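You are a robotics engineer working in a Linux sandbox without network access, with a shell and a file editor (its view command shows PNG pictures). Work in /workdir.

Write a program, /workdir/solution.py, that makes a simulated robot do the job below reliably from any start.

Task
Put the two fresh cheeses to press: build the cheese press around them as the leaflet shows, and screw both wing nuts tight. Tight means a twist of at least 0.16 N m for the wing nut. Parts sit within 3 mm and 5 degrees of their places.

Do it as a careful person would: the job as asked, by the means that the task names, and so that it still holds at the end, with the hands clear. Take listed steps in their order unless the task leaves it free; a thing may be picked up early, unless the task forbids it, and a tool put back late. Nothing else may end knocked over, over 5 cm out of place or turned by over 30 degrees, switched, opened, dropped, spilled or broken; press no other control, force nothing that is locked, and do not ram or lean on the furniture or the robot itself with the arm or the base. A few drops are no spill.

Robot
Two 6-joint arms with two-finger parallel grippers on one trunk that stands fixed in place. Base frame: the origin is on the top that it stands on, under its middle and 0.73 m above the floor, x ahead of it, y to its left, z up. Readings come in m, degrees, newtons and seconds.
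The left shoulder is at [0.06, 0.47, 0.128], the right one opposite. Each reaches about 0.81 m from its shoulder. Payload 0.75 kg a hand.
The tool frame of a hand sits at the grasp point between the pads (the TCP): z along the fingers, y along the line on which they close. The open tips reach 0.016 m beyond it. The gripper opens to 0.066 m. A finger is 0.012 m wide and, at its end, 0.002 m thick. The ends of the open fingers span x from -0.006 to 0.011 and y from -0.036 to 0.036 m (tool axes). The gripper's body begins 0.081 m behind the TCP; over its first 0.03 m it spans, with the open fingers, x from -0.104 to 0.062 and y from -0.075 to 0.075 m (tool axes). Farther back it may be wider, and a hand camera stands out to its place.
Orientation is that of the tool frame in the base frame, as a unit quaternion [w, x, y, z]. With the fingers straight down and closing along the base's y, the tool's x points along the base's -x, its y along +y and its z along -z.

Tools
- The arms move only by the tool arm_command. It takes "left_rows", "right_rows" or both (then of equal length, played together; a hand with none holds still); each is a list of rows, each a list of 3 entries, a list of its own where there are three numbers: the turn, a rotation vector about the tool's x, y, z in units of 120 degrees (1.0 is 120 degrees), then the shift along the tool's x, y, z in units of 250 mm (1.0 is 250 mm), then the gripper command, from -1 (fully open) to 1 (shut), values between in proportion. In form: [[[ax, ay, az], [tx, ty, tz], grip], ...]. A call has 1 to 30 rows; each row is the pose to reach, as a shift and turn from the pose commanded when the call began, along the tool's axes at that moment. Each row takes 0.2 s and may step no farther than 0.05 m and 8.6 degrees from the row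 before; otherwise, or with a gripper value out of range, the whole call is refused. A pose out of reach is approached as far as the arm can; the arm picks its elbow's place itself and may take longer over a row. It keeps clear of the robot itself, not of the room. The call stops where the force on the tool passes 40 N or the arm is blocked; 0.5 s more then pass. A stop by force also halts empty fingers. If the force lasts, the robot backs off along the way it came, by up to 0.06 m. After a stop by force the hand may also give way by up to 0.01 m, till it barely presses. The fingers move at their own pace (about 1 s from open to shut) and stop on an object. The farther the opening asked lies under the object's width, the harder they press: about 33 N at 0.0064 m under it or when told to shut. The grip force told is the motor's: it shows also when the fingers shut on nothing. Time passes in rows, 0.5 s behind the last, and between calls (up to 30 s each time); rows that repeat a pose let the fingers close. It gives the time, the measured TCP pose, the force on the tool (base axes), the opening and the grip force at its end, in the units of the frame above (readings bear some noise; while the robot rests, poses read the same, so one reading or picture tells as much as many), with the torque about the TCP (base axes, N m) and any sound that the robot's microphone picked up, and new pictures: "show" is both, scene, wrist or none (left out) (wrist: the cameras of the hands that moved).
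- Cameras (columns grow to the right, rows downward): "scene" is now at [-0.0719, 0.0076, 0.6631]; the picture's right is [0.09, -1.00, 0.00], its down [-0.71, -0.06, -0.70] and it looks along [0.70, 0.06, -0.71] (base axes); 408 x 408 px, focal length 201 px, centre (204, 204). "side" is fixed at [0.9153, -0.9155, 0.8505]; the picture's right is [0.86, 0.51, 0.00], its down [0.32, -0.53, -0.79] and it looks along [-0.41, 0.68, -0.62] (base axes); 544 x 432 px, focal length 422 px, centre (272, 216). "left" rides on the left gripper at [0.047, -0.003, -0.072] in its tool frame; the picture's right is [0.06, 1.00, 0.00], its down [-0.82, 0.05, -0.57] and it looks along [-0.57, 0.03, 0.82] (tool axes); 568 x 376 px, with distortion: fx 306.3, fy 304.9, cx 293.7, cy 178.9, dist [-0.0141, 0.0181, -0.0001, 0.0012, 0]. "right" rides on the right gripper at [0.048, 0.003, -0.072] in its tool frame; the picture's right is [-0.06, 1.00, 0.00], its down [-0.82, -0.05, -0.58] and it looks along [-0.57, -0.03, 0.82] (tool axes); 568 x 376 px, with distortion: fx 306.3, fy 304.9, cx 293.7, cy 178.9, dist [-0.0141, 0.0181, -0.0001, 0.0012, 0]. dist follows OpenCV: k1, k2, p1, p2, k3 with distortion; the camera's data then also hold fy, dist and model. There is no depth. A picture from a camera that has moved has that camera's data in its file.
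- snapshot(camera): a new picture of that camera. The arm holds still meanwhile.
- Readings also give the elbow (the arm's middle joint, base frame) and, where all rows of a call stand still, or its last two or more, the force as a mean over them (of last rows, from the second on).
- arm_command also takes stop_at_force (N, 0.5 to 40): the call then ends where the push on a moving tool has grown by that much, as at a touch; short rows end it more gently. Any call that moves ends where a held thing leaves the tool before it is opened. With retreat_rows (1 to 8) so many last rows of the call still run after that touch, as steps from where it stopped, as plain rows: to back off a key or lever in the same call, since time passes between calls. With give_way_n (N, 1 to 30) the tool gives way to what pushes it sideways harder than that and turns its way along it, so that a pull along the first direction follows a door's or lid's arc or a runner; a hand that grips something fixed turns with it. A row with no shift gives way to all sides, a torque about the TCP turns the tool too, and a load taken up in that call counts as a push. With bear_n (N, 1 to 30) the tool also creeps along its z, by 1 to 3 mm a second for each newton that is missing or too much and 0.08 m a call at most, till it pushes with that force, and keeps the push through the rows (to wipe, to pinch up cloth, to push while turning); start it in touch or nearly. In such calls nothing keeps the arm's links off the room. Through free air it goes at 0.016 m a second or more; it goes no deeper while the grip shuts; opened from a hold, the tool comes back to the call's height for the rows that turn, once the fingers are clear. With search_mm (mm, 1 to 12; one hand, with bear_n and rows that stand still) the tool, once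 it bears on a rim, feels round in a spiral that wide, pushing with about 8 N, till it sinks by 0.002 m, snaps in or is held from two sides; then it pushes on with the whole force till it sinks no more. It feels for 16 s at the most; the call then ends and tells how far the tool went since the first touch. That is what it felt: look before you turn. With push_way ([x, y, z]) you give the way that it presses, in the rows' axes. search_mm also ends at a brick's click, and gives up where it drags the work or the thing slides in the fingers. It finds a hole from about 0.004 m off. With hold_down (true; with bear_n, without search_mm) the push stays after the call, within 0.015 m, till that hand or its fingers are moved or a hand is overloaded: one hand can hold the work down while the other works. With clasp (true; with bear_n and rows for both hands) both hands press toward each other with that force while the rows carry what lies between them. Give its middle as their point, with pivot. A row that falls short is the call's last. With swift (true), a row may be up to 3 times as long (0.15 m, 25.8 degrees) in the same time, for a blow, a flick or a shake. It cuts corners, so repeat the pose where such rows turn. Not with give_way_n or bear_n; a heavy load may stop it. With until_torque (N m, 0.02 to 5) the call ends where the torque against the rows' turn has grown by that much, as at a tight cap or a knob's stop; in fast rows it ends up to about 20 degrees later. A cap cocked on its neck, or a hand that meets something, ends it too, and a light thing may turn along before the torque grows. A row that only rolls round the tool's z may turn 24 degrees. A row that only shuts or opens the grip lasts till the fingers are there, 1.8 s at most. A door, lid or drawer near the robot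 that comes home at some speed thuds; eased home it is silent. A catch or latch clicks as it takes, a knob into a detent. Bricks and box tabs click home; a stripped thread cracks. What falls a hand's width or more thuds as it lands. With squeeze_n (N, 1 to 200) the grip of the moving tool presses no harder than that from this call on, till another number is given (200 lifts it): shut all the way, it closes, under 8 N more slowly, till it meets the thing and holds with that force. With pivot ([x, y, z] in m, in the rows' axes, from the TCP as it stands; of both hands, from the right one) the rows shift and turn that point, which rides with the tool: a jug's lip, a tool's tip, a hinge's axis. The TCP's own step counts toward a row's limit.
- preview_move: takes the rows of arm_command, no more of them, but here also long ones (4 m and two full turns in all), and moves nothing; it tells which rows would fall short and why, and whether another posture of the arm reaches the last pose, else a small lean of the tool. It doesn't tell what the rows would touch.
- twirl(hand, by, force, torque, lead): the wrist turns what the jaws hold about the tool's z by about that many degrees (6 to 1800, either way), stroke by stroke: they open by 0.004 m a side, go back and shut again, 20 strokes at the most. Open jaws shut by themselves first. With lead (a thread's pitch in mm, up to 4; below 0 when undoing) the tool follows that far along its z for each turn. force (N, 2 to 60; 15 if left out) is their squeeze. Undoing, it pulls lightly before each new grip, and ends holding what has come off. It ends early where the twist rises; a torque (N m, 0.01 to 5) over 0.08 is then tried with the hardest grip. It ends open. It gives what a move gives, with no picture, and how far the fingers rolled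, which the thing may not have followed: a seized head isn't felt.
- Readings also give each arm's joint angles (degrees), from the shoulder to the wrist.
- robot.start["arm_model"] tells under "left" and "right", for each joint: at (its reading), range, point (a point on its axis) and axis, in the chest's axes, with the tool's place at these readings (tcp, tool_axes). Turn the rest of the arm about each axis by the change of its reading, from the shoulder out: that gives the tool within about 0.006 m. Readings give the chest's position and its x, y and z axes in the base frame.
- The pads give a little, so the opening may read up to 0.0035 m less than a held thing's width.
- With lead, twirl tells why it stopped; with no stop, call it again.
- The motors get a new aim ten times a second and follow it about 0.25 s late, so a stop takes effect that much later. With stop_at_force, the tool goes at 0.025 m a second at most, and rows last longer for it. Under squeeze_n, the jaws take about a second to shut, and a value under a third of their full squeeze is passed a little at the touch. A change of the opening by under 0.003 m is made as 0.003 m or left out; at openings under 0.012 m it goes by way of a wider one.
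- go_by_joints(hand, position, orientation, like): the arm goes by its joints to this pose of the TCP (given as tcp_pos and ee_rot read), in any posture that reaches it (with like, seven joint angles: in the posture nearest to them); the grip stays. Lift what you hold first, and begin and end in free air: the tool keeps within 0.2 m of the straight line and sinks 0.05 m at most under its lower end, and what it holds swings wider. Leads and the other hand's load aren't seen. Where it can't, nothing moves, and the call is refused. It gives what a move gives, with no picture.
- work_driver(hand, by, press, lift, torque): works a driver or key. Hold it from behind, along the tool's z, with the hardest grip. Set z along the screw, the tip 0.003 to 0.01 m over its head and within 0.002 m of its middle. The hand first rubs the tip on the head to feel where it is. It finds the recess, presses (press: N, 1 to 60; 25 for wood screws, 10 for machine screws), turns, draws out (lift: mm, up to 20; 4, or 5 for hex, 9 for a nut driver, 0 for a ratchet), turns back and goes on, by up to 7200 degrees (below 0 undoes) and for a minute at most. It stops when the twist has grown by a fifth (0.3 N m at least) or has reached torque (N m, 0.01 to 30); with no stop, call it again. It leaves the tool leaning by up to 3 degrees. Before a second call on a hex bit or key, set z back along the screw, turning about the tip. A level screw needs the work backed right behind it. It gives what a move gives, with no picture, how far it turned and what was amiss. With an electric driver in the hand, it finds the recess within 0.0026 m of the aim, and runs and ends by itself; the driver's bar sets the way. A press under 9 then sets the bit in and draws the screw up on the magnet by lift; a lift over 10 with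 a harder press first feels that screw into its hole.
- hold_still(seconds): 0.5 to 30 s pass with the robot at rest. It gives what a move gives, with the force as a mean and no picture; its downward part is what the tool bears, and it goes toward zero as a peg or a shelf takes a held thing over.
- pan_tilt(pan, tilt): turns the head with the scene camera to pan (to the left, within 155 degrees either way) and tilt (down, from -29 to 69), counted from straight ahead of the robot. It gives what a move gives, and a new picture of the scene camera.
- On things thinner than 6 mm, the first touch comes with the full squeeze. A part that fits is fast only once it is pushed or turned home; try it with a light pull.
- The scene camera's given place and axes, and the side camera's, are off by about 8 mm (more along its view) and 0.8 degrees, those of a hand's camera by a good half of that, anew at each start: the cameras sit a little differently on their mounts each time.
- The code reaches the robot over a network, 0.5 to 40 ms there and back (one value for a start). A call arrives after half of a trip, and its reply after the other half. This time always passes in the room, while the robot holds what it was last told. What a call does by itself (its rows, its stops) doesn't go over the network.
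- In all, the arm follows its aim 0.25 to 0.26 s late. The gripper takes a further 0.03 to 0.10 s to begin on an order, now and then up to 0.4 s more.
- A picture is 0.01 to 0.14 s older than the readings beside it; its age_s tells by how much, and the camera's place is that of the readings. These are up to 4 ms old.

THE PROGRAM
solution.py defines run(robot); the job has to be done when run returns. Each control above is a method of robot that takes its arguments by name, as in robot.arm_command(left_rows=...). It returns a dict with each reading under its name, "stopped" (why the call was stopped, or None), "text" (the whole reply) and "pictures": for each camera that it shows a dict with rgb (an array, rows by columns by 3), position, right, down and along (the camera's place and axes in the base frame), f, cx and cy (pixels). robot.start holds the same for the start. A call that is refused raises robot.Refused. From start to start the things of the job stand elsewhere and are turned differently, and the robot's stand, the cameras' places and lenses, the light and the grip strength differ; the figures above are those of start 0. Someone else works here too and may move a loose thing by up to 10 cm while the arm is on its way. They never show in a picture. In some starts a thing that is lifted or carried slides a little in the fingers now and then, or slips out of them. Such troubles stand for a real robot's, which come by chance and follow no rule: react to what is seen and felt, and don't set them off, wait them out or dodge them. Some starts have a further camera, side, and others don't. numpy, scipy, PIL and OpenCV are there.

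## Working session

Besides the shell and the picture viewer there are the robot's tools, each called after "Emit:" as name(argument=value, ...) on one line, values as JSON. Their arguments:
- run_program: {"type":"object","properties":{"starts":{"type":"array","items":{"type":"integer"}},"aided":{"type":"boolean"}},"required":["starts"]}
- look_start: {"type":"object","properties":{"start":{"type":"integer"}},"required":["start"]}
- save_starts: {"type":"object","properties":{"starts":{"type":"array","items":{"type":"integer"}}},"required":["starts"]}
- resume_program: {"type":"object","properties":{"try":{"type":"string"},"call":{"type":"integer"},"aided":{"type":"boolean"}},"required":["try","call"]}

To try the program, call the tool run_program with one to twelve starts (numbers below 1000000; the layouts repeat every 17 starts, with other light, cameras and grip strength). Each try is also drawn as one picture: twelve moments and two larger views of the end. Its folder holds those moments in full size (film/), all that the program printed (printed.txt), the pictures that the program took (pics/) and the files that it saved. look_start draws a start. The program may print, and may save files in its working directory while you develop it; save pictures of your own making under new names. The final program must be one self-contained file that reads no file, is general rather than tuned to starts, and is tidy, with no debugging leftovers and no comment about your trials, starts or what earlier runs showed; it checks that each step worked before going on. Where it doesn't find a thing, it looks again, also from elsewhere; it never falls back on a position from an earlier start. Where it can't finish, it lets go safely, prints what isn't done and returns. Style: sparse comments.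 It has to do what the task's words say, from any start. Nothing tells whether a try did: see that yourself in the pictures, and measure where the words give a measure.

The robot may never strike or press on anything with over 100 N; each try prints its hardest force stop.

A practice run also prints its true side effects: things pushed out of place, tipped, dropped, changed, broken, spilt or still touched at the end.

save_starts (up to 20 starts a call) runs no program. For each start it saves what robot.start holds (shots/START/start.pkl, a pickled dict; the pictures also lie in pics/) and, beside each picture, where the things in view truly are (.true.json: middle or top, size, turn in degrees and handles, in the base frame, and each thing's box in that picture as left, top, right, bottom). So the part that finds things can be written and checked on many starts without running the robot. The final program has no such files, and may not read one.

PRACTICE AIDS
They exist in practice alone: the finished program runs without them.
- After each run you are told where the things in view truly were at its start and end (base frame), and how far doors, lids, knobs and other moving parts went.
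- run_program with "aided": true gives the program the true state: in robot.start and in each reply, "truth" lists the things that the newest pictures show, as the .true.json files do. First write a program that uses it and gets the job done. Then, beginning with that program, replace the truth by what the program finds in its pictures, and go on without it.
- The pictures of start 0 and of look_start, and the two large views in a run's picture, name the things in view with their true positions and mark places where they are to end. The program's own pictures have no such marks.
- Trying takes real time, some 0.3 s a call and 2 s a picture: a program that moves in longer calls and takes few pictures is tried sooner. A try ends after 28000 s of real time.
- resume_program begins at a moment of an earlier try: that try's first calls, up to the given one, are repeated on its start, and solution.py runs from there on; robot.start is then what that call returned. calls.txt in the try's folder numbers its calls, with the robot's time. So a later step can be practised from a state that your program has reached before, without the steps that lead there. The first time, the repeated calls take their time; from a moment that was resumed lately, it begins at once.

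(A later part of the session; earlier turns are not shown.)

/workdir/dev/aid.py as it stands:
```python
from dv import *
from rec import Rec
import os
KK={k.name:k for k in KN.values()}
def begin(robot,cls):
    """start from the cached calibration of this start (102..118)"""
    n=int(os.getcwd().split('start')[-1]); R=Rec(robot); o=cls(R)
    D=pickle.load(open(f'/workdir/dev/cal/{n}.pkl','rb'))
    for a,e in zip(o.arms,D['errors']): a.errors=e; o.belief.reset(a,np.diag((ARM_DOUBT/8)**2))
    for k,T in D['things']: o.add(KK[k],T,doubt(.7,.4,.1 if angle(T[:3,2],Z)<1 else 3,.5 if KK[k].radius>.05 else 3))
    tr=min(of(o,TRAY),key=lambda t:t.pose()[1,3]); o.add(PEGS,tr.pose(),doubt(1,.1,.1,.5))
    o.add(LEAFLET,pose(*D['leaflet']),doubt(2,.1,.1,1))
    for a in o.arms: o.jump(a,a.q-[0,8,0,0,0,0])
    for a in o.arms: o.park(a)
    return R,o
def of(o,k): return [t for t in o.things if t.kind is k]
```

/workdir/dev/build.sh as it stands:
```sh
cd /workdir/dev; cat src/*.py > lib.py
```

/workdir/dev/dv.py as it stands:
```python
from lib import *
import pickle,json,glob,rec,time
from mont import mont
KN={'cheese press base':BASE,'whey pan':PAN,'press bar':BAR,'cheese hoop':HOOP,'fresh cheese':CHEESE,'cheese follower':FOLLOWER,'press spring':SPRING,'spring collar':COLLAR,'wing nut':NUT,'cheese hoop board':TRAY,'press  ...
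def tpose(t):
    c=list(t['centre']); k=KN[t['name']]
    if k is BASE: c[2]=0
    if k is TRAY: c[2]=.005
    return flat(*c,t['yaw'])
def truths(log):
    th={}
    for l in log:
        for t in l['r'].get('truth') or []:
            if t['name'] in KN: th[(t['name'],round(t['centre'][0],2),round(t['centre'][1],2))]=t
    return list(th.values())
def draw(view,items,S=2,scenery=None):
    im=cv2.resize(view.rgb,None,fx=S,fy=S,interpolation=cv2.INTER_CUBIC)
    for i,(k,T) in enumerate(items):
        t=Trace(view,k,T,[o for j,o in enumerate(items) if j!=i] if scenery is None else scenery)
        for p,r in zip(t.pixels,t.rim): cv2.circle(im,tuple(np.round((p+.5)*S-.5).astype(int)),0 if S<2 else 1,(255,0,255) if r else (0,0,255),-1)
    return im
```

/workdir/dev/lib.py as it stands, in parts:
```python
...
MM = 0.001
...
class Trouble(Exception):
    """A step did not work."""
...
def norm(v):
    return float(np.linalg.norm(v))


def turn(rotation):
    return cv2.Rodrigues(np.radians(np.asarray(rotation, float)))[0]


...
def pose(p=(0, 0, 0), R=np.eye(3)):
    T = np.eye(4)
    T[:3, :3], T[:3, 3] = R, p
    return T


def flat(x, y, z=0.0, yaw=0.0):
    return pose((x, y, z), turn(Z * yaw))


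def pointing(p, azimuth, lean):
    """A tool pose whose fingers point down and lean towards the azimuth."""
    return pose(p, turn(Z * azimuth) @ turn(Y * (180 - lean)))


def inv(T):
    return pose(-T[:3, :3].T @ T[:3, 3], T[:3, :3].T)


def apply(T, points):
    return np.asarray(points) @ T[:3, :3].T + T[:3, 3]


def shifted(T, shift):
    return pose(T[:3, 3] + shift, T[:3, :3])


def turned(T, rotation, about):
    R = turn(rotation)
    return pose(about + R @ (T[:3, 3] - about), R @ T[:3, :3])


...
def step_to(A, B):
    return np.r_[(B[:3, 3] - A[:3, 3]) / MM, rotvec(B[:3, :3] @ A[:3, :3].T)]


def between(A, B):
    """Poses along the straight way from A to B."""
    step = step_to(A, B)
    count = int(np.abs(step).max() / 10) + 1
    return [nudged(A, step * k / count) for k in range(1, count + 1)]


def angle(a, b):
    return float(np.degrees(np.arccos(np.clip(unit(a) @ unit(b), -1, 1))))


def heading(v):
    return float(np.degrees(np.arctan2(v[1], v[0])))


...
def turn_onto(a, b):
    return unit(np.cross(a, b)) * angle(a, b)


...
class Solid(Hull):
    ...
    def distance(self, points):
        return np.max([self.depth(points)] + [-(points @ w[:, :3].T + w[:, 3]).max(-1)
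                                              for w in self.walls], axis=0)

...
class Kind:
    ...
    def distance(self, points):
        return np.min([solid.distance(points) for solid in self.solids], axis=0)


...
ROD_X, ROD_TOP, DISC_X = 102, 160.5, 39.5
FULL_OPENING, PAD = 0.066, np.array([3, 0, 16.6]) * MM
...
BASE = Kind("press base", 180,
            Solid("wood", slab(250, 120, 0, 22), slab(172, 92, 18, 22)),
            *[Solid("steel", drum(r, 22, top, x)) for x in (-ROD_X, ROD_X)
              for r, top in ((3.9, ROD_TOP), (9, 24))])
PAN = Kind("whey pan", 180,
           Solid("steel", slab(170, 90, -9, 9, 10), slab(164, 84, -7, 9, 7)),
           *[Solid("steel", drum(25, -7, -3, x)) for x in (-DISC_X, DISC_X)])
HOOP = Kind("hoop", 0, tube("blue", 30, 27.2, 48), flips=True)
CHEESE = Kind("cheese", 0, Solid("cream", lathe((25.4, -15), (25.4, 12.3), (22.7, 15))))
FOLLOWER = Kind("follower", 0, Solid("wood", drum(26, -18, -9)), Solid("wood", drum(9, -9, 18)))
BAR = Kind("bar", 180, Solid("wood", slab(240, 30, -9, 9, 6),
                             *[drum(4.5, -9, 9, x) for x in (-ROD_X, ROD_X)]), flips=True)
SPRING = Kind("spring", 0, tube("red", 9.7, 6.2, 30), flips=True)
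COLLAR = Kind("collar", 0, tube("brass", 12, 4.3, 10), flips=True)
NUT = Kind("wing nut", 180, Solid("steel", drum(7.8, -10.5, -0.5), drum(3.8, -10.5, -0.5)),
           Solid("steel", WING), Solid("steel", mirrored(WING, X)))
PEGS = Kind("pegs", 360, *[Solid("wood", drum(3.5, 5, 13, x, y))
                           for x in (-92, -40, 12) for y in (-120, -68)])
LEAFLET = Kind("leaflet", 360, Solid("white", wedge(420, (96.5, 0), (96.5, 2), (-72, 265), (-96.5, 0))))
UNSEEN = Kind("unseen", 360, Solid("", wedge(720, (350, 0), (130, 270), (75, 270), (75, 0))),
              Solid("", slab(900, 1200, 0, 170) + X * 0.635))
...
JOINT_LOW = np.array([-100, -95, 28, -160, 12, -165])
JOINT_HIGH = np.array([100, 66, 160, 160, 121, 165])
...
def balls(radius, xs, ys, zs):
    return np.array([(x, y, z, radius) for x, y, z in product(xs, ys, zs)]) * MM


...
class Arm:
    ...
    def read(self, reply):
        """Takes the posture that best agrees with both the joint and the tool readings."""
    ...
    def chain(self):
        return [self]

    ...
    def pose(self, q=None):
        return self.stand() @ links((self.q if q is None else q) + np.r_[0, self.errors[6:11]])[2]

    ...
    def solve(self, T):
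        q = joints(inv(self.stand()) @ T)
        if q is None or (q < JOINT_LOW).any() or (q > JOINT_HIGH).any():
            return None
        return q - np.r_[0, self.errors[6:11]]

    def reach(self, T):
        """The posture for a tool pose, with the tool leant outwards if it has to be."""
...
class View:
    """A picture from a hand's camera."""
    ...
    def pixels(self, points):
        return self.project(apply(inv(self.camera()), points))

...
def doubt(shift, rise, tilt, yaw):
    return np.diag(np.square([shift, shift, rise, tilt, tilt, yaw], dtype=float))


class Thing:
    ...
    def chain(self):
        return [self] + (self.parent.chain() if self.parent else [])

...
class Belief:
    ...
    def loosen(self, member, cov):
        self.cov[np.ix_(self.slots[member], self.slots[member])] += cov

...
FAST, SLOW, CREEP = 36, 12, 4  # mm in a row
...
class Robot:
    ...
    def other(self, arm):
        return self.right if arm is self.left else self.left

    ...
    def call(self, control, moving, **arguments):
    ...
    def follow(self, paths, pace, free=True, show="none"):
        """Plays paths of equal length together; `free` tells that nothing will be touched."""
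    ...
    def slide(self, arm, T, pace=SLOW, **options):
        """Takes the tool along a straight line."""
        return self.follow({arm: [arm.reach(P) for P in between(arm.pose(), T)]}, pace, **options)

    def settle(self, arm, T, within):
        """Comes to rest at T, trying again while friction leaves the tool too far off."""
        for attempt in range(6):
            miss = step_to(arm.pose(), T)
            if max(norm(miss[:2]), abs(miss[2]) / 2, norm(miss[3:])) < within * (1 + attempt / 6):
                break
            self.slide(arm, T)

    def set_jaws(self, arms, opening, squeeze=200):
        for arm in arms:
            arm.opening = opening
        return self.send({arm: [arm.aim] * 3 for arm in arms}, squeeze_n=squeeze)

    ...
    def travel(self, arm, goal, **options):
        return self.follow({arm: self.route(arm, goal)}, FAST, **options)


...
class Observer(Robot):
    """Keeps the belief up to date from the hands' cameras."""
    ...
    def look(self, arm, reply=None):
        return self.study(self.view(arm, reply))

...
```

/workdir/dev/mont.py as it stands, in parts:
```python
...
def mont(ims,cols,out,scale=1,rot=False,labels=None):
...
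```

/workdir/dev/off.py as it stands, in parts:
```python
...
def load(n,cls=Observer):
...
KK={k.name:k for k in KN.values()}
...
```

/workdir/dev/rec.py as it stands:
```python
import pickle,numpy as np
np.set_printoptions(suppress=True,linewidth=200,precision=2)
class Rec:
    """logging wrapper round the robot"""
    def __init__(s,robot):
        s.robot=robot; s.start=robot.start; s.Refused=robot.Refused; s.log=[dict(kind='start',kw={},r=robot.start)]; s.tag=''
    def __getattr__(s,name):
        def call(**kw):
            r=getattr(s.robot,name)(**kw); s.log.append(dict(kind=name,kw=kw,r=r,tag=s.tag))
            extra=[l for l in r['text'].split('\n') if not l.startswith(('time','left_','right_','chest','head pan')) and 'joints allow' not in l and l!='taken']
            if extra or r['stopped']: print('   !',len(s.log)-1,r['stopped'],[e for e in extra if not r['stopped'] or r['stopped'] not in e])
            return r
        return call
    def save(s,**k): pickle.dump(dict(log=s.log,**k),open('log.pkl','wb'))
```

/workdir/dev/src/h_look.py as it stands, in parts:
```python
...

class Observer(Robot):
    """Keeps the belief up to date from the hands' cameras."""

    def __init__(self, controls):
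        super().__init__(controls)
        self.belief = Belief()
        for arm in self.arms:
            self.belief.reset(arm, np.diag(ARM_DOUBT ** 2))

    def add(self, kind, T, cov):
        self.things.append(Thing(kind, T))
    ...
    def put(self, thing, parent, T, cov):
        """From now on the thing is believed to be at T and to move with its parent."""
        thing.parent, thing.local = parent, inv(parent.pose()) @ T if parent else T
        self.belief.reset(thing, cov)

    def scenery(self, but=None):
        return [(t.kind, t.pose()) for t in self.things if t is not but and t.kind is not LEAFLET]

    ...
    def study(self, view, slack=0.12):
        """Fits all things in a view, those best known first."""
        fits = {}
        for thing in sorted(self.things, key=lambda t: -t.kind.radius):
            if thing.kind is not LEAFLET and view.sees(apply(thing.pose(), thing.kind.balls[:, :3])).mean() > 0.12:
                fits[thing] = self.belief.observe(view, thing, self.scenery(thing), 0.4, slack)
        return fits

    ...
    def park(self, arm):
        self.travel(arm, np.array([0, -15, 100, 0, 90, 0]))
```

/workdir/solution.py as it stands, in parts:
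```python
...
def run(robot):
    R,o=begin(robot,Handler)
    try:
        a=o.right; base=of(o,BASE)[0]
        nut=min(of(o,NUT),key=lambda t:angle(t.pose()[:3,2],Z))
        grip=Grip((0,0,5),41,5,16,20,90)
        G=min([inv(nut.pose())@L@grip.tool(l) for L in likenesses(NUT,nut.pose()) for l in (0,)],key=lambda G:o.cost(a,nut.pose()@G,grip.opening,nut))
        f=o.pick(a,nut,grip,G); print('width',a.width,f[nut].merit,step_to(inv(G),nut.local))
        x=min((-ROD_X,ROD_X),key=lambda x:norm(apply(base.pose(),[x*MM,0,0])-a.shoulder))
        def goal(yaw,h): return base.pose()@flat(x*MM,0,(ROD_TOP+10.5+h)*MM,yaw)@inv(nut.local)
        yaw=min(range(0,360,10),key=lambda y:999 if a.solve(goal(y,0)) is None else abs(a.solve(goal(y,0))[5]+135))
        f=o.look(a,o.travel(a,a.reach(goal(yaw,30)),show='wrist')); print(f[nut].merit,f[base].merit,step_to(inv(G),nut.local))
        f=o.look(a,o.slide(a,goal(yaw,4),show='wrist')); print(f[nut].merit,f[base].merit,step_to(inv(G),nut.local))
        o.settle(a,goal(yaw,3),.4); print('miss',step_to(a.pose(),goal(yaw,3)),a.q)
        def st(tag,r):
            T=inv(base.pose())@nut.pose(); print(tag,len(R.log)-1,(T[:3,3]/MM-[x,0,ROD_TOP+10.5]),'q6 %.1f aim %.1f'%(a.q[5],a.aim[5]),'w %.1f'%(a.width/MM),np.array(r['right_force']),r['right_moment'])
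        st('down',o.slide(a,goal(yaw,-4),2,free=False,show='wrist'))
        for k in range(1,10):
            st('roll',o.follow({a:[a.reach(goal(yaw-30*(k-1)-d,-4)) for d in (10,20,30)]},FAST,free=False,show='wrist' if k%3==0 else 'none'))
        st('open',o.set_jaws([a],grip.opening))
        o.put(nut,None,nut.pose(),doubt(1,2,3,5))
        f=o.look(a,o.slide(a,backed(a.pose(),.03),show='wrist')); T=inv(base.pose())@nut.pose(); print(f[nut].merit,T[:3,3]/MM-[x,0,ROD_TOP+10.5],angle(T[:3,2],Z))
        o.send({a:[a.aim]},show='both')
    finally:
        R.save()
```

View /workdir/dev/m.png

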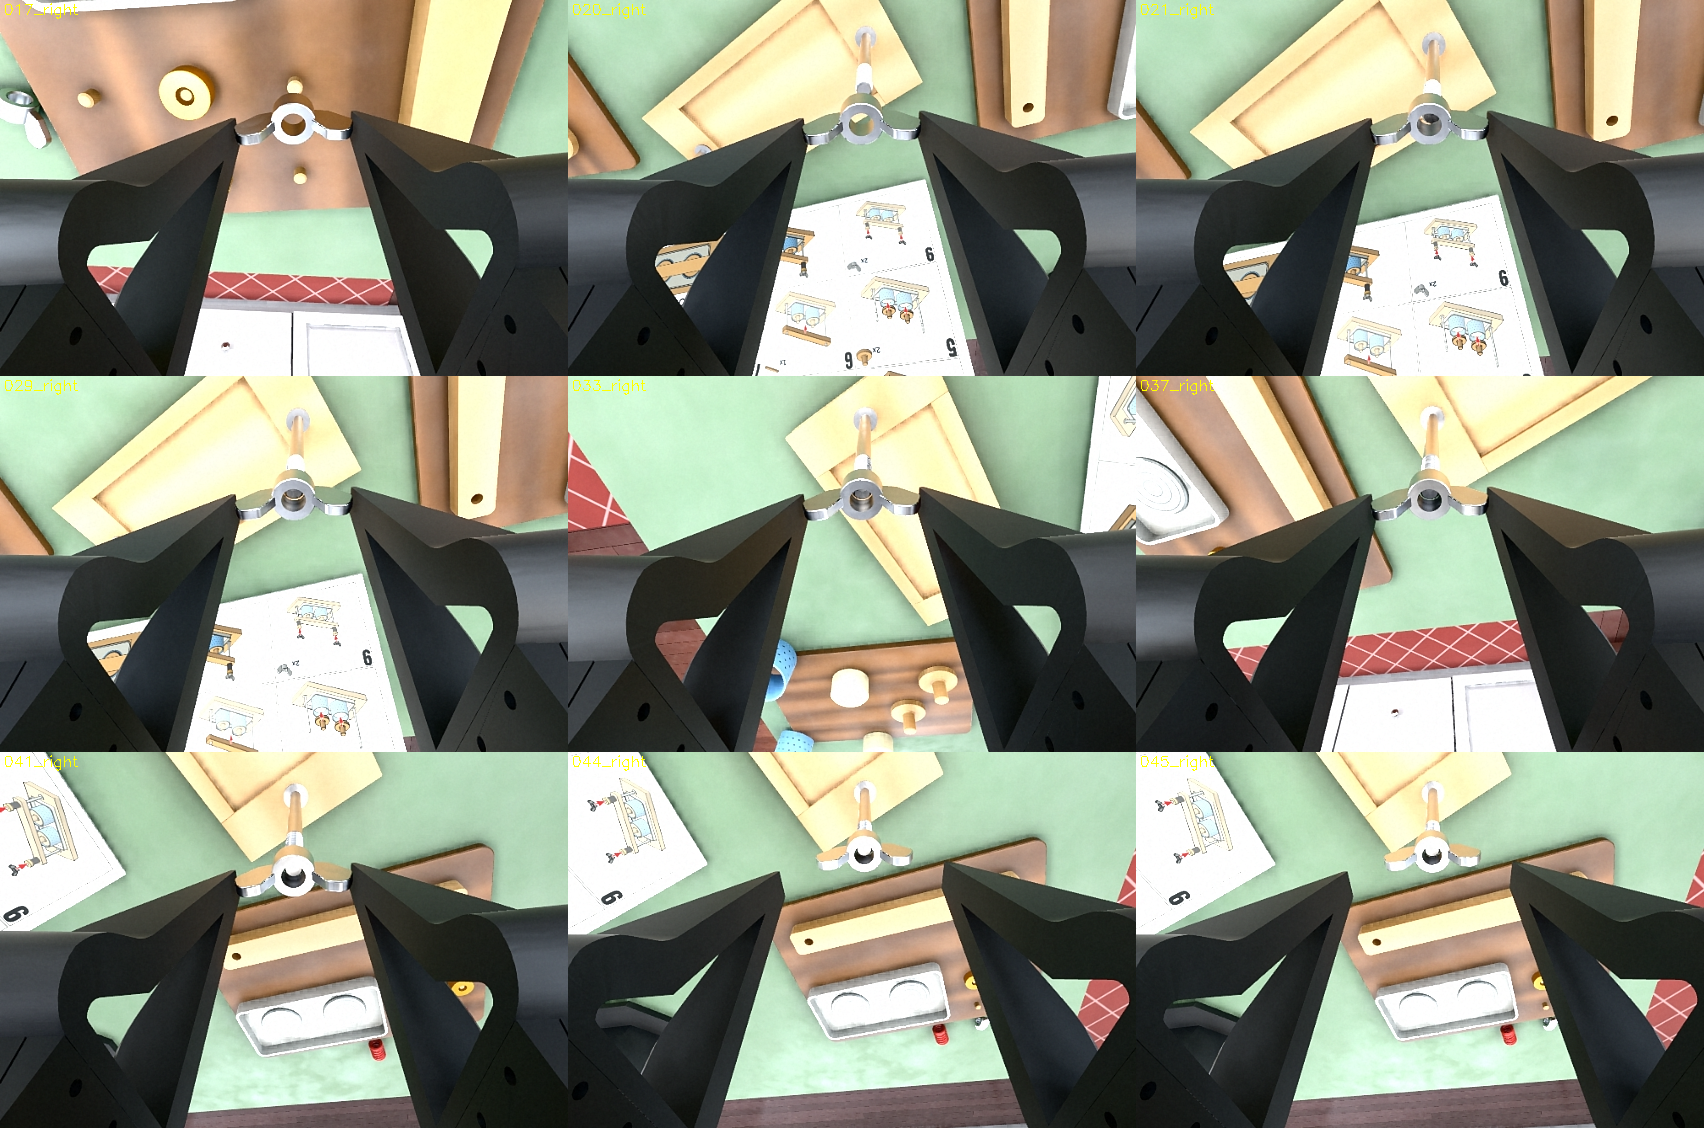

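```bash
cd /workdir/dev; cat > t29.py <<'E'
from off import *
def views_of(run,n):
    log=pickle.load(open(f'/workdir/runs/{run}_start{n}/log.pkl','rb'))['log']
    class C: start=log[0]['r']
    o=Observer(C); D=pickle.load(open(f'/workdir/dev/cal/{n}.pkl','rb'))
    for a,e in zip(o.arms,D['errors']): a.errors=e
    V=[]
    for l in log[1:]:
        for a in o.arms:
            if a.side in l['r']['pictures']: a.read(l['r']); V.append(View(l['r']['pictures'][a.side],a))
    return o,V,[(KK[k],T) for k,T in D['things']]
def crop(v,k,T,r=70,S=4,over=True):
    im=draw(v,[(k,T)],S) if over else cv2.resize(v.rgb,None,fx=S,fy=S,interpolation=cv2.INTER_CUBIC)
    c=(v.pixels(T[:3,3][None])[0]*S).astype(int); im=np.pad(im,((r*S,r*S),(r*S,r*S),(0,0)))
    return im[c[1]+r*S//3:c[1]+2*r*S-r*S//3,c[0]:c[0]+2*r*S]
if __name__=='__main__':
    ims=[]
    for n in (106,104):
        o,V,TH=views_of('018',n)
        T0=min([T for k,T in TH if k is NUT],key=lambda T:angle(T[:3,2],Z))
        f=Fit(V[1:2],NUT,T0,doubt(1,1,.1,2),[]); ims+=[crop(V[1],NUT,f.pose,over=False),crop(V[1],NUT,f.pose)]
        T=V[3].arm.pose(V[3].q)@inv(pointing((0,0,.005),90,0)@pose(Z*.005-PAD))
        f=Fit(V[3:4],NUT,T,doubt(2,2,2,2),[]); ims+=[crop(V[3],NUT,f.pose,over=False),crop(V[3],NUT,f.pose)]
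    mont(ims,2,'m.png')
E
python3 t29.py
```

```text
(no output)
```

View /workdir/dev/m.png

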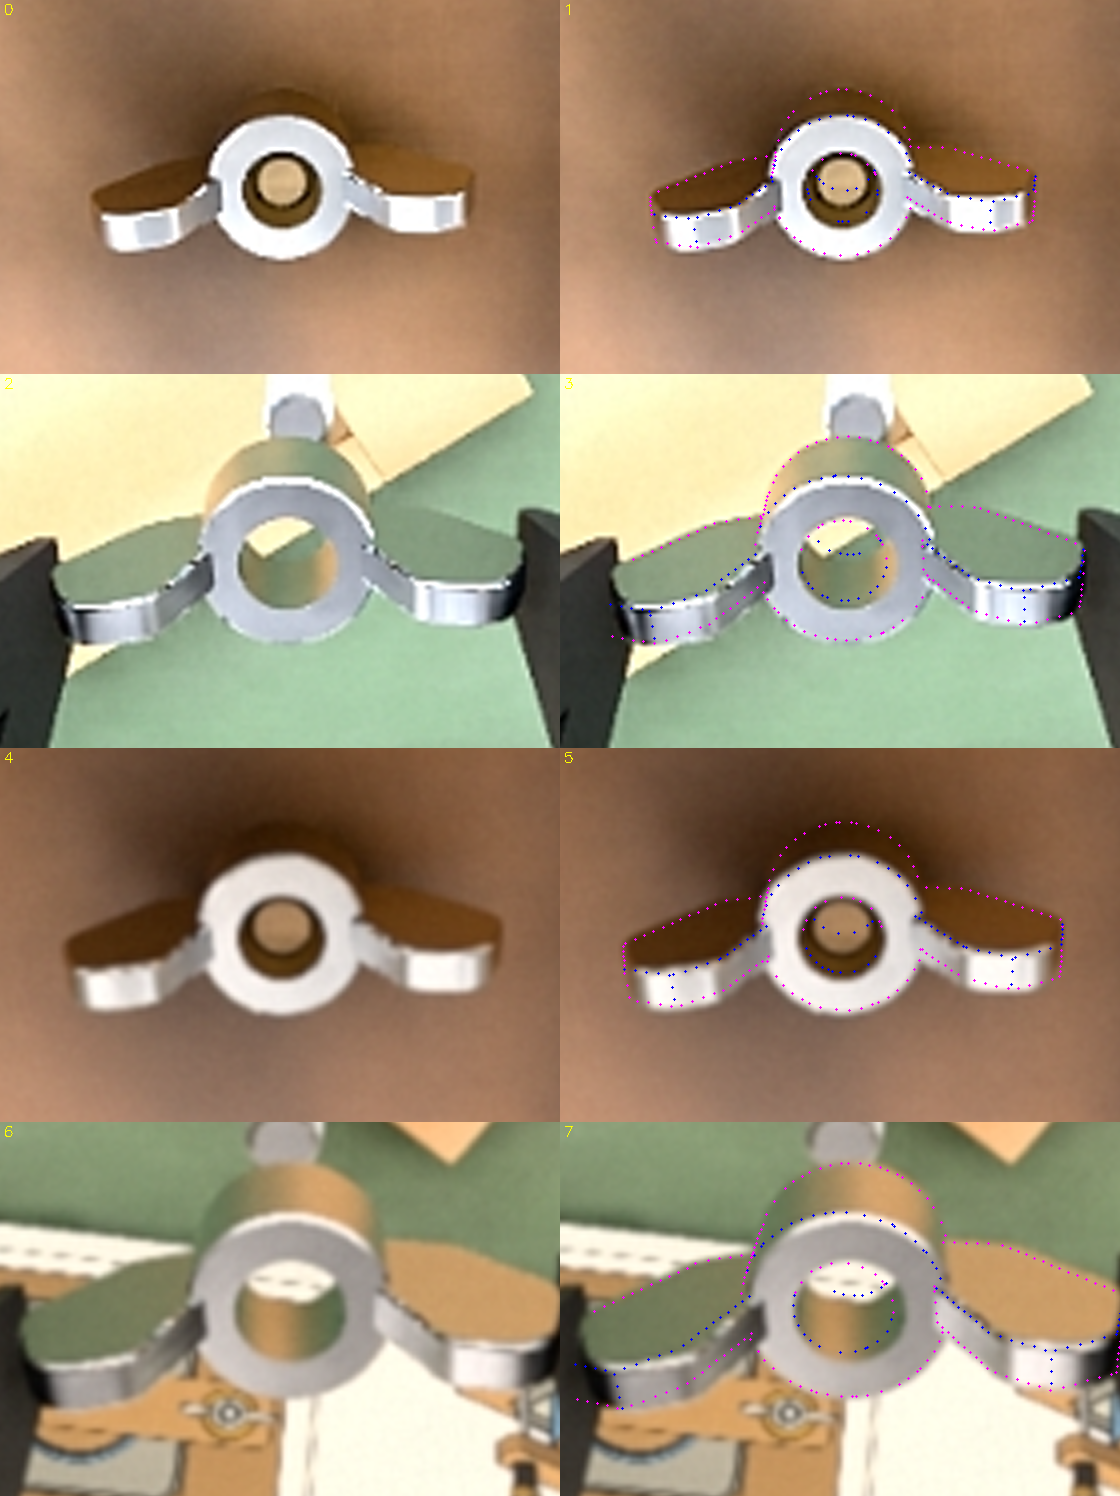

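```bash
cd /workdir; python3 - <<'E'
s=open('solution.py').read()
a=s.index("        for k in range(1,10):"); b=s.index("    finally")
s=s[:a]+'''        def where(tag):
            o.put(nut,None,nut.pose(),doubt(1,3,2,10))
            f=o.look(a); T=inv(base.pose())@nut.pose(); print(tag,f[nut].merit,T[:3,3]/MM-[x,0,ROD_TOP+10.5],angle(T[:3,2],Z),heading(nut.pose()[:3,0]),[t['centre'] for t in R.log[-1]['r']['truth'] if t['name']=='wing nut'],[t['yaw'] for t in R.log[-1]['r']['truth'] if t['name']=='wing nut'])
        st('open',o.set_jaws([a],grip.opening)); where('released')
        o.slide(a,nut.pose()@G@pose((.0015,0,0)))
        for k in range(3):
            r=o.call('twirl',[],hand='right',by=720,force=15,lead=1.25); print(r['text'][-400:] if 0 else '', a.q, a.width, r['time'], a.pose()[:3,3])
            a.aim=a.q
            r=R.snapshot(camera='right'); print([(t['centre'],t['yaw']) for t in r['truth'] if t['name']=='wing nut'])
'''+s[b:]
open('solution.py','w').write(s)
E
```

```text
(no output)
```

Emit:
run_program(starts=[106], aided=true)

```text
start 106: the program ran to its end; ended at 137 s after 27 calls; force stops 0; side effects: none; picture: runs/019_start106/film.png
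truly, at the start (base frame, m): cheese press base middle [0.431, -0.056, 0.08], turned 114.0 degrees; whey pan middle [0.451, -0.408, 0.019], turned -173.0 degrees; press bar middle [0.49, -0.277, 0.019], turned -173.0 degrees; cheese hoop middle [0.641, 0.12, 0.032], turned -159.0 degrees; fresh cheese middle [0.548, 0.187, 0.025], turned -144.0 degrees; cheese follower middle [0.427, 0.2, 0.028], turned 90.0 degrees; press spring middle [0.63, -0.431, 0.025], turned 97.0 degrees; spring collar middle [0.624, -0.381, 0.015], turned 97.0 degrees; cheese hoop middle [0.681, 0.357, 0.03], turned 114.0 degrees; fresh cheese middle [0.533, 0.365, 0.025], turned -134.0 degrees; cheese follower middle [0.474, 0.276, 0.028], turned 154.0 degrees; press spring middle [0.53, -0.496, 0.009], turned 10.0 degrees; spring collar middle [0.572, -0.388, 0.015], turned 97.0 degrees; wing nut middle [0.592, -0.482, 0.008], turned 58.0 degrees; wing nut middle [0.566, -0.336, 0.021], turned 97.0 degrees; leaflet middle [0.183, 0.002, 0.133], turned 97.0 degrees
truly, at the end (base frame, m): cheese press base middle [0.43, -0.066, 0.08], turned 109.0 degrees; whey pan middle [0.451, -0.408, 0.019], turned -173.0 degrees; press bar middle [0.49, -0.277, 0.019], turned -173.0 degrees; cheese hoop middle [0.641, 0.12, 0.032], turned -159.0 degrees; fresh cheese middle [0.548, 0.187, 0.025], turned -144.0 degrees; cheese follower middle [0.427, 0.2, 0.028], turned 90.0 degrees; press spring middle [0.63, -0.431, 0.025], turned 97.0 degrees; spring collar middle [0.624, -0.381, 0.015], turned 97.0 degrees; cheese hoop middle [0.681, 0.357, 0.03], turned 114.0 degrees; fresh cheese middle [0.533, 0.365, 0.025], turned -134.0 degrees; cheese follower middle [0.474, 0.276, 0.028], turned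 154.0 degrees; press spring middle [0.53, -0.496, 0.009], turned 10.0 degrees; spring collar middle [0.572, -0.388, 0.015], turned 97.0 degrees; wing nut middle [0.592, -0.482, 0.008], turned 58.0 degrees; wing nut middle [0.464, -0.162, 0.168], turned -129.0 degrees; press bar board middle [0.5, -0.356, 0.009], turned 97.0 degrees
width 0.0399 0.5636065467480036 [-0.63 -0.12  0.39  0.24 -0.46 -0.11]
0.4932053594509434 0.8074954060450035 [-0.38 -0.2   0.37  0.22 -0.51 -0.13]
0.49643105113373387 0.820070428646489 [-0.31 -0.27  0.38  0.05 -0.59 -0.11]
miss [ 0.1  -0.34 -0.29  0.07 -0.09 -0.14] [  38.73   35.18   44.89   -1.     98.88 -134.69]
down 18 [-1.45 -1.55 -1.64] q6 -134.7 aim -134.5 w 39.9 [3.  2.9 0.1] [-0.06, 0.0, -0.02]
open 19 [-0.14 -1.53 -3.47] q6 -134.7 aim -134.5 w 57.1 [3.5 3.4 1.2] [-0.06, 0.05, 0.02]
released 0.5489734250230986 [-0.65 -0.3  -3.52] 1.7147688232858405 -96.48112109463621 [[0.592, -0.482, 0.008], [0.474, -0.15, 0.169]] [58.0, -96.0]
   ! 22 the grip shut on nothing ['fingers rolled: 470.0', 'strokes: 3']
 [ 38.02  33.87  51.86   0.08  91.59 175.41] 0.0017 79.9 [ 0.47 -0.15  0.17]
[([0.592, -0.482, 0.008], 58.0), ([0.464, -0.159, 0.168], -135.0)]
   ! 24 the grip shut on nothing ['fingers rolled: 0.0', 'strokes: 0']
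 [ 38.77  33.91  52.32   0.51  90.74 143.54] 0.0007 93.0 [ 0.47 -0.14  0.17]
[([0.592, -0.482, 0.008], 58.0), ([0.464, -0.161, 0.168], -110.0)]
   ! 26 the grip shut on nothing ['fingers rolled: 0.0', 'strokes: 0']
 [ 41.57  36.13  46.59   0.62  94.45 -35.6 ] 0.0 136.9 [ 0.46 -0.12  0.18]
[([0.592, -0.482, 0.008], 58.0), ([0.464, -0.162, 0.168], -129.0)]
```

```bash
cd /workdir/dev; cat > t30.py <<'E'
from off import *
for n in range(102,119):
    D=pickle.load(open(f'cal/{n}.pkl','rb'))
    TH=[(KK[k],T) for k,T in D['things']]+[(LEAFLET,pose(*D['leaflet']))]
    B=[T for k,T in TH if k is BASE][0]
    pts=[(k,apply(T,k.balls[:,:3])) for k,T in TH if k is not BASE]
    res=[]
    for x,y,yaw in product(np.arange(.33,.48,.005),np.arange(-.1,.101,.005),range(60,121,5)):
        T=flat(x,y,0,yaw); d=max(norm((apply(T,[s*.102,0,0])-SHOULDERS[a])[:2]) for s,a in((1,'left'),(-1,'right')))
        if d>.548: continue
        g=[]
        for k,P in pts:
            L=apply(inv(T),P); L=L[L[:,2]<.03]
            g.append(np.max(np.abs(L[:,:2])-[.125,.06],axis=1).min())
        res.append((x,y,yaw,d,*g))
    res=np.array(res); fixed=np.array([k in(TRAY,LEAFLET) for k,_ in pts])
    gf=res[:,4:][:,fixed].min(1); ga=res[:,4:].min(1)
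    i=gf.argmax(); j=ga.argmax()
    print(n,'base',B[:2,3],'fixed',res[i,:4],f'{gf[i]*1e3:.0f}',[pts[m][0].name for m in np.flatnonzero(res[i,4:]<.008)],'| all',res[j,:4],f'{ga[j]*1e3:.0f}',[pts[m][0].name for m in np.flatnonzero(res[j,4:]<ga[j]+.002)])
E
python3 t30.py
```

```text
102 base [0.47 0.08] fixed [ 0.39  0.06 90.    0.53] 45 ['bar'] | all [ 0.38  0.09 80.    0.55] 15 ['tray', 'bar']
103 base [0.46 0.06] fixed [ 0.4   0.06 85.    0.54] 56 [] | all [ 0.39  0.08 85.    0.54] 41 ['tray', 'cheese']
104 base [ 0.44 -0.07] fixed [ 0.42 -0.04 95.    0.54] 58 [] | all [ 0.43 -0.04 95.    0.55] 56 ['cheese', 'tray', 'tray']
105 base [0.47 0.  ] fixed [ 0.42  0.05 90.    0.55] 51 [] | all [ 0.42  0.05 90.    0.55] 51 ['bar', 'tray']
106 base [ 0.43 -0.06] fixed [ 0.41 -0.06 95.    0.55] 56 [] | all [ 0.41 -0.06 95.    0.55] 56 ['tray', 'tray', 'leaflet']
107 base [ 0.48 -0.06] fixed [ 0.4  -0.05 85.    0.54] 48 [] | all [ 0.39 -0.05 80.    0.54] 43 ['tray']
108 base [0.45 0.06] fixed [ 0.42  0.05 90.    0.54] 51 [] | all [ 0.4   0.07 90.    0.55] 34 ['wing nut', 'leaflet']
109 base [0.43 0.05] fixed [ 0.43  0.04 90.    0.55] 45 [] | all [ 0.43  0.04 90.    0.55] 45 ['tray', 'leaflet']
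110 base [0.45 0.06] fixed [ 0.43  0.04 90.    0.55] 46 [] | all [ 0.43  0.04 90.    0.55] 46 ['tray']
111 base [0.47 0.08] fixed [ 0.44  0.03 90.    0.55] 35 ['wing nut'] | all [ 0.42  0.05 90.    0.55] 21 ['wing nut', 'leaflet']
112 base [ 0.49 -0.05] fixed [ 0.41 -0.05 90.    0.55] 54 [] | all [ 0.38 -0.08 95.    0.55] 32 ['leaflet']
113 base [ 0.5  -0.03] fixed [ 0.41 -0.05 95.    0.54] 48 [] | all [ 0.43 -0.03 95.    0.54] 29 ['bar', 'tray']
114 base [0.44 0.03] fixed [ 0.38 -0.   90.    0.49] 59 ['wing nut'] | all [ 0.4   0.01 60.    0.54] 30 ['tray', 'wing nut', 'leaflet']
115 base [ 0.46 -0.05] fixed [ 0.43 -0.04 90.    0.55] 42 ['cheese'] | all [  0.45  -0.05 115.     0.55] 31 ['cheese', 'wing nut']
116 base [0.49 0.06] fixed [ 0.41  0.05 90.    0.54] 51 ['bar'] | all [ 0.41  0.07 80.    0.55] 36 ['bar', 'tray']
117 base [ 0.46 -0.06] fixed [ 0.41 -0.05 90.    0.55] 49 [] | all [ 0.4  -0.06 90.    0.55] 42 ['follower', 'leaflet']
118 base [0.49 0.08] fixed [ 0.43  0.05 80.    0.54] 40 [] | all [ 0.43  0.05 80.    0.54] 40 ['tray']
```

```bash
cd /workdir/dev; cat > src/i_handle.py <<'E'


# ---------------------------------------------------------------- handling

class Grip:
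    """How a part is held: the middle of the contact, its width, how far the tips reach past it and
    how much wider the jaws open (all mm), the squeeze (N) and how the tool may point at it."""

    def __init__(self, point, width, depth, play, squeeze, azimuth=0, leans=range(-130, 131, 10)):
        self.point, self.width = np.array(point) * MM, width * MM
        self.contact = PAD - Z * depth * MM
        self.opening = min((width + play) * MM, FULL_OPENING)
        self.squeeze, self.azimuth, self.leans = squeeze, azimuth, leans

    def tool(self, lean):
        return pointing(self.point, self.azimuth, lean) @ pose(-self.contact)


GRIPS = {
    PAN: [Grip((0, y, 3), 3, 4, 18, 200, leans=range(-40, 41, 10)) for y in (-43.5, 43.5)],
    HOOP: [Grip((0, 0, 12), 60, 5, 6, 12)],
    CHEESE: [Grip((0, 0, 6), 50.8, 3, 15, 4)],
    FOLLOWER: [Grip((0, 0, 9), 18, 5, 14, 20)],
    BAR: [Grip((0, 0, 1), 30, 4, 20, 40, leans=range(-40, 41, 10))],
    SPRING: [Grip((0, 0, 3), 19.4, 4, 16, 12)],
    COLLAR: [Grip((0, 0, 1.5), 24, 2, 16, 25)],
    NUT: [Grip((0, 0, 5), 40, 4, 14, 25, 90)],
}


def spun(T, step):
    return [T @ flat(0, 0, yaw=yaw) for yaw in range(0, 360, step)]


def likenesses(kind, T):
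    """The poses in which a part looks just as it does at T."""
    if not kind.spin:
        T = T @ flat(0, 0, yaw=heading(T[2, :2]))
    return [S @ pose(R=turn(X * flip)) for S in spun(T, kind.spin or 15)
            for flip in (0, 180)[:1 + kind.flips]]


def backed(tool, distance):
    return tool @ pose(-Z * distance)


def strain(q):
    """Grows as a posture nears the joints' limits."""
    return np.square(np.maximum(1 - np.minimum(q - JOINT_LOW, JOINT_HIGH - q) / 12, 0)).sum()


class Handler(Observer):
    """Picks parts up and puts them down."""

    def cheapest(self, arm, tools, opening, target, rise):
        """The cost and the index of the least awkward of some tool poses. The tool must be free to
        leave each of them both backwards and upwards."""
        options, best = [], (np.inf, None)
        for index, tool in enumerate(tools):
            lean = angle(tool[:3, 2], -Z)
            way = [arm.solve(T) for T in (tool, shifted(tool, Z * rise)) if lean < 95]
            if way and all(q is not None for q in way):
                options.append((max(map(strain, way)) + (lean / 50) ** 2, index, way))
        for cost, index, way in sorted(options, key=lambda option: option[0]):
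            if cost + 0.5 < best[0]:
                try:
                    way += [arm.reach(backed(tools[index], back)) for back in (0.02, 0.045, 0.07)]
                except Trouble:
                    continue
                room = self.room(arm, way, opening, target).clip(max=0.02) / MM
                if room.min() > 0.3:
                    best = min(best, (cost + (2 / (room + 1)).sum(), index))
        return best

    def holds(self, thing, poses, rise=0.015, keys=None):
        """For each arm, grip and lean, the cost and the tool pose that best hold a part in one of
        these poses."""
        found = {}
        for arm, grip, lean in keys or [(arm, grip, lean) for arm in self.arms
                                        for grip in GRIPS[thing.kind] for lean in grip.leans]:
            G = grip.tool(lean)
            tools = [T @ G for T in poses]
            if thing.kind is NUT:
                tools = [turned(T, turn_onto(T[:3, 1], T[:3, 1] * [1, 1, 0]), apply(T, grip.contact))
                         for T in tools]
            cost, index = self.cheapest(arm, tools, grip.opening, thing, rise)
            if cost < np.inf:
                found[arm, grip, lean] = cost, tools[index]
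        return found

    def approach(self, arm, thing, grip, G):
        self.set_jaws([arm], grip.opening)
        self.look(arm, self.travel(arm, arm.reach(backed(thing.pose() @ G, 0.07)), show="wrist"))
        self.look(arm, self.slide(arm, backed(thing.pose() @ G, 0.03), show="wrist"))
        self.slide(arm, thing.pose() @ G)
        self.settle(arm, thing.pose() @ G, 1.2)

    def pick(self, arm, thing, grip, G):
        self.approach(arm, thing, grip, G)
        self.set_jaws([arm], 0, grip.squeeze)
        local = inv(arm.pose()) @ thing.pose()
        contact = apply(local @ G, grip.contact)
        local = shifted(turned(local, turn_onto((local @ G)[:3, 1], Y), contact), -Y * contact[1])
        self.put(thing, arm, arm.pose() @ local, np.diag(np.square([1.5, 0.5, 1.5, 4, 4, 4])))
        self.slide(arm, shifted(arm.pose(), Z * 0.015), CREEP, free=False)
        fit = self.look(arm, self.slide(arm, shifted(arm.pose(), Z * 0.03), show="wrist"))[thing]
        print("   picked", thing.kind.name, f"w {arm.width / MM:.1f} m {fit.merit:.2f}", step_to(local, thing.local))

    def release(self, arm, thing, grip, parent, T):
        self.set_jaws([arm], grip.opening)
        self.put(thing, parent, T, doubt(2, 2, 2, 2))
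        for back in (0.03, 0.04):
            fit = self.look(arm, self.slide(arm, backed(arm.pose(), back), show="wrist")).get(thing)
            print("   released", fit and f"{fit.merit:.2f} {fit.taken}", step_to(T, thing.pose()))

    def insert(self, arm, thing, grip, seat):
        goals = seat.goals()
        cost, index = self.cheapest(arm, [T @ inv(thing.local) for T in goals], grip.opening, thing,
                                    seat.entry - seat.drop + 5 * MM)
        if index is None:
            raise Trouble(f"the {thing.kind.name} cannot be put in as it is held")
        variant = inv(seat.pose()) @ shifted(goals[index], -Z * seat.drop)

        def tool(height):
            return shifted(seat.pose() @ variant, Z * height) @ inv(thing.local)

        def miss():
            return step_to(seat.pose() @ variant, thing.pose())
        reply = self.travel(arm, arm.reach(tool(seat.entry + 0.025)), show="wrist")
        self.belief.loosen(thing, doubt(1, 1, 2, 2))
        self.look(arm, reply)
        for attempt in range(8):
            fits = self.look(arm, self.slide(arm, tool(seat.entry + 4 * MM), show="wrist"))
            self.settle(arm, tool(seat.entry + 2.5 * MM), seat.play / 2)
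            print("   hover", miss() - np.r_[0, 0, seat.entry / MM, 0, 0, 0], {t.kind.name[:4]: round(float(f.merit), 2) for t, f in fits.items() if t in (thing, seat.parent)})
            probe = max(seat.entry - 7 * MM, seat.drop - 2 * MM)
            reply = self.slide(arm, tool(probe), 2, free=False, show="wrist")
            print("   probe", miss() - np.r_[0, 0, probe / MM, 0, 0, 0])
            self.belief.loosen(thing, doubt(1, 1, 2, 1))
            self.belief.loosen(seat.parent.chain()[-1], doubt(0.7, 0.1, 0.1, 0.4))
            self.look(arm, reply)
            print("   seen ", miss() - np.r_[0, 0, probe / MM, 0, 0, 0])
            if miss()[2] * MM < seat.entry - min(3 * MM, (seat.entry - seat.drop) / 2):
                break
        else:
            raise Trouble(f"the {thing.kind.name} does not go in")
        if probe > seat.drop:
            self.slide(arm, tool(seat.drop - MM), CREEP, free=False)
            print("   down ", miss())
        self.release(arm, thing, grip, seat.parent, seat.pose() @ variant)

    def spots(self, thing):
        """A few bare places on the table, near each arm and between them."""
        grid = np.array(list(product(np.arange(0.26, 0.62, 0.02), np.arange(-0.56, 0.57, 0.02), [0.008])))
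        gap = np.min([t.kind.distance(apply(inv(t.pose()), grid)) for t in self.things], axis=0)
        grid, gap = grid[gap > thing.kind.radius + 0.012], gap[gap > thing.kind.radius + 0.012]
        wishes = [(0.36, -0.56), (0.3, -0.3), (0.55, -0.15), (0.52, 0), (0.55, 0.15), (0.3, 0.3), (0.36, 0.56)]
        return [grid[np.argmin(np.linalg.norm(grid[:, :2] - wish, axis=1) - 2 * gap.clip(max=0.07))]
                for wish in wishes]

    def plan(self, thing, seat):
        """How to pick a part up, and where to set it down first if it cannot go straight to its seat."""
        def link(these, those):
            return min([(these[key][0] + those[key][0], key) for key in these if key in those],
                       key=lambda option: option[0], default=(np.inf, None))
        kind = thing.kind
        here = self.holds(thing, likenesses(kind, thing.pose()))
        there = self.holds(thing, seat.goals(), seat.entry - seat.drop + 5 * MM)
        (best, key), stage = link(here, there), None
        print("   direct", best, key and (key[0].side, key[2]), len(here), len(there))
        if best > 9 and here and there:
            rests = [flat(0, 0, yaw=yaw) for yaw in range(0, kind.spin or 1, 30)]
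            if angle(thing.pose()[:3, 2], Z) > 60:
                rests += [flat(0, 0, yaw=yaw) @ pose(R=turn(X * 90)) for yaw in range(0, 360, 45)]
            for spot, rest in product(self.spots(thing), rests):
                T = shifted(rest, spot * [1, 1, 0] - Z * apply(rest, kind.corners)[:, 2].min())
                first = link(here, self.holds(thing, likenesses(kind, T), keys=here))
                if first[0] + 5 < best:
                    cost = first[0] + link(self.holds(thing, likenesses(kind, T), keys=there), there)[0] + 3
                    if cost < best:
                        best, key, stage = cost, first[1], T
            print("   staged", best, key and (key[0].side, key[2]), stage is not None and stage[:3, 3])
        if key is None:
            raise Trouble(f"no hand can get at the {kind.name}")
        return key[0], key[1], inv(thing.pose()) @ here[key][1], stage

    def set_down(self, arm, thing, grip, T):
        goals = likenesses(thing.kind, T)
        index = self.cheapest(arm, [T @ inv(thing.local) for T in goals], grip.opening, thing, 0.015)[1]
        if index is None:
            raise Trouble(f"the {thing.kind.name} cannot be set down as it is held")
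        T = goals[index]
        self.look(arm, self.travel(arm, arm.reach(shifted(T, Z * 0.03) @ inv(thing.local)), show="wrist"))
        self.slide(arm, shifted(T, Z * 4 * MM) @ inv(thing.local))
        self.slide(arm, T @ inv(thing.local), 2, free=False)
        self.release(arm, thing, grip, None, T)

    def install(self, thing, seat):
        for _ in range(4):
            arm, grip, G, stage = self.plan(thing, seat)
            self.park(self.other(arm))
            self.pick(arm, thing, grip, G)
            if stage is None:
                return self.insert(arm, thing, grip, seat)
            self.set_down(arm, thing, grip, stage)
E
cat > src/j_press.py <<'E'


# ---------------------------------------------------------------- the press

class Seat:
    """Where a part belongs on its parent, how high above that it enters its guide, how high above it
    is let go, and its play (all mm)."""

    def __init__(self, kind, parent, x, z, entry, drop, play):
        self.kind, self.parent, self.local = kind, parent, flat(x * MM, 0, z * MM)
        self.entry, self.drop, self.play = entry * MM, drop * MM, play

    def pose(self):
        T = self.parent.pose() @ self.local
        return flat(*T[:3, 3], heading(T[:3, 0]))

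    def goals(self):
        T = shifted(self.pose(), Z * self.drop)
        return spun(T, 15) if self.kind is NUT else likenesses(self.kind, T)


ROD_GRIPS = [Grip((x, 0, 132), 7.8, 14, 32, 25) for x in (-ROD_X, ROD_X)]


class Builder(Handler):
    def all_of(self, kind):
        return [thing for thing in self.things if thing.kind is kind]

    def base_places(self, base):
        """Places for the base from which each arm can work on one rod from above, the best first."""
        around = np.vstack([apply(t.pose(), t.kind.balls[:, :3]) for t in self.things if t is not base])
        around, options = around[around[:, 2] < 0.04], []
        for x, y, yaw in product(np.arange(0.33, 0.48, 0.01), np.arange(-0.1, 0.11, 0.01), range(60, 121, 5)):
            T = flat(x, y, 0, yaw)
            far = max(norm((apply(T, X * side * ROD_X * MM) - arm.shoulder)[:2])
                      for side, arm in zip((1, -1), self.arms))
            gap = (np.abs(apply(inv(T), around)[:, :2]) - BASE.half[:2]).max(1).min()
            if far < 0.546 and gap > 0.008:
                cost = (0.02 / gap) ** 2 + (y / 0.06) ** 2 + ((yaw - 90) / 25) ** 2 + 0.01 / (0.555 - far)
                options.append((cost, min(likenesses(BASE, T), key=lambda S: angle(S[:3, 0], base.pose()[:3, 0]))))
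        return [T for _, T in sorted(options, key=lambda option: option[0])]

    def rod_hold(self, arm, base, way):
        """The best grip on the rod that ends nearer to this arm."""
        grip = min(ROD_GRIPS, key=lambda g: norm(apply(way[-1], g.point) - arm.shoulder))
        shifts = [apply(T, grip.point) - apply(way[0], grip.point) for T in way]
        options = []
        for azimuth, lean in product(range(0, 360, 15), range(0, 80, 10)):
            tool = pointing(apply(way[0], grip.point), azimuth, lean) @ pose(-grip.contact)
            path = [arm.solve(shifted(tool, shift)) for shift in shifts]
            if all(q is not None for q in path):
                cost = max(map(strain, path))
                for base.local, shift in ((way[-1], shifts[-1]), (way[0], shifts[0])):
                    cost += self.cheapest(arm, [shifted(tool, shift)], grip.opening, base, 0)[0]
                options.append((cost, tool))
        cost, tool = min(options, key=lambda option: option[0], default=(np.inf, None))
        if cost == np.inf:
            raise Trouble("a rod of the base is out of reach")
        print("   rod", arm.side, cost, angle(tool[:3, 2], -Z))
        return grip, inv(way[0]) @ tool

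    def carry(self, base, goal, lift):
        def way():
            T = base.pose()
            return [T] + between(T, shifted(T, Z * lift)) + between(shifted(T, Z * lift), shifted(goal, Z * lift))
        plans = {arm: self.rod_hold(arm, base, way() + [goal]) for arm in self.arms}
        for arm, (grip, G) in plans.items():
            self.approach(arm, base, grip, G)
        self.set_jaws(self.arms, 0, ROD_GRIPS[0].squeeze)
        print("   widths", [arm.width for arm in self.arms])
        for poses, pace in ((way() + [shifted(goal, Z * 0.012)], SLOW), ([shifted(goal, -Z * 0.002)], CREEP)):
            self.follow({arm: [arm.reach(pose(apply(T, grip.point), (base.pose() @ G)[:3, :3]) @ pose(-grip.contact))
                               for T in poses] for arm, (grip, G) in plans.items()}, pace, free=False)
        rods = [apply(arm.pose(), grip.contact) for arm, (grip, _) in plans.items()]
        print("   rods", [(p - apply(goal, grip.point)) / MM for p, (grip, G) in zip(rods, plans.values())])
        self.set_jaws(self.arms, ROD_GRIPS[0].opening)
        self.put(base, None, goal, doubt(4, 0.2, 0.1, 2))
        for arm in self.arms:
            self.look(arm, self.slide(arm, backed(arm.pose(), 0.07), show="wrist"))
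        print("   base", step_to(goal, base.pose()))

    def fill(self, seat):
        loose = [t for t in self.all_of(seat.kind) if t.parent is None]
        thing = min(loose, key=lambda t: norm(t.pose()[:3, 3] - seat.pose()[:3, 3]))
        print(seat.kind.name, len(self.controls.log) - 1)
        self.install(thing, seat)
        return thing

    def build(self):
        base = self.all_of(BASE)[0]
        goal = self.base_places(base)[0]
        print("goal", goal[:2, 3], heading(goal[:3, 0]))
        self.carry(base, goal, 0.04)
        pan = self.fill(Seat(PAN, base, 0, 27, 4, 0, 1))
        right = -np.sign(pan.pose()[1, 0])
        hoops = [self.fill(Seat(HOOP, pan, x * right, 17, 4, 0, 1.6)) for x in (DISC_X, -DISC_X)]
        for hoop in hoops:
            self.fill(Seat(CHEESE, hoop, 0, -5 * np.sign(hoop.pose()[2, 2]), 44, 31, 1.4))
        for hoop in hoops:
            self.fill(Seat(FOLLOWER, hoop, 0, 28 * np.sign(hoop.pose()[2, 2]), 14, 0, 1.2))
        self.fill(Seat(BAR, base, 0, 99, 70.5, 0, 0.7))
        left = np.sign(base.pose()[1, 0])
        for kind, z, entry, play in ((SPRING, 123, 52.5, 1.6), (COLLAR, 143, 22.5, 0.8), (NUT, 169, 2.5, 0.8)):
            for x in (ROD_X, -ROD_X):
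                self.fill(Seat(kind, base, x * left, z, entry, 0, play))
E
python3 - <<'E'
p='src/h_look.py'; s=open(p).read()
s=s.replace("""        self.travel(arm, np.array([0, -15, 100, 0, 90, 0]))""","""        if np.abs(arm.q - PARKED).max() > 2:
            self.travel(arm, PARKED)""").replace("""

class Observer""","""PARKED = np.array([0, -15, 100, 0, 90, 0])


class Observer""",1)
s=s.replace("if t is not but and t.kind is not LEAFLET]","if t is not but and t.kind is not UNSEEN]").replace("if thing.kind is not LEAFLET and view","if thing.kind not in (LEAFLET, PEGS, UNSEEN) and view")
open(p,'w').write(s)
E
bash build.sh
cat > ../solution.py <<'E'
import sys; sys.path.insert(0,'/workdir/dev')
from aid import *
def run(robot):
    R,o=begin(robot,Builder)
    try:
        o.build()
        for a in o.arms: o.park(a)
    finally:
        R.save()
E
```

```text
(no output)
```

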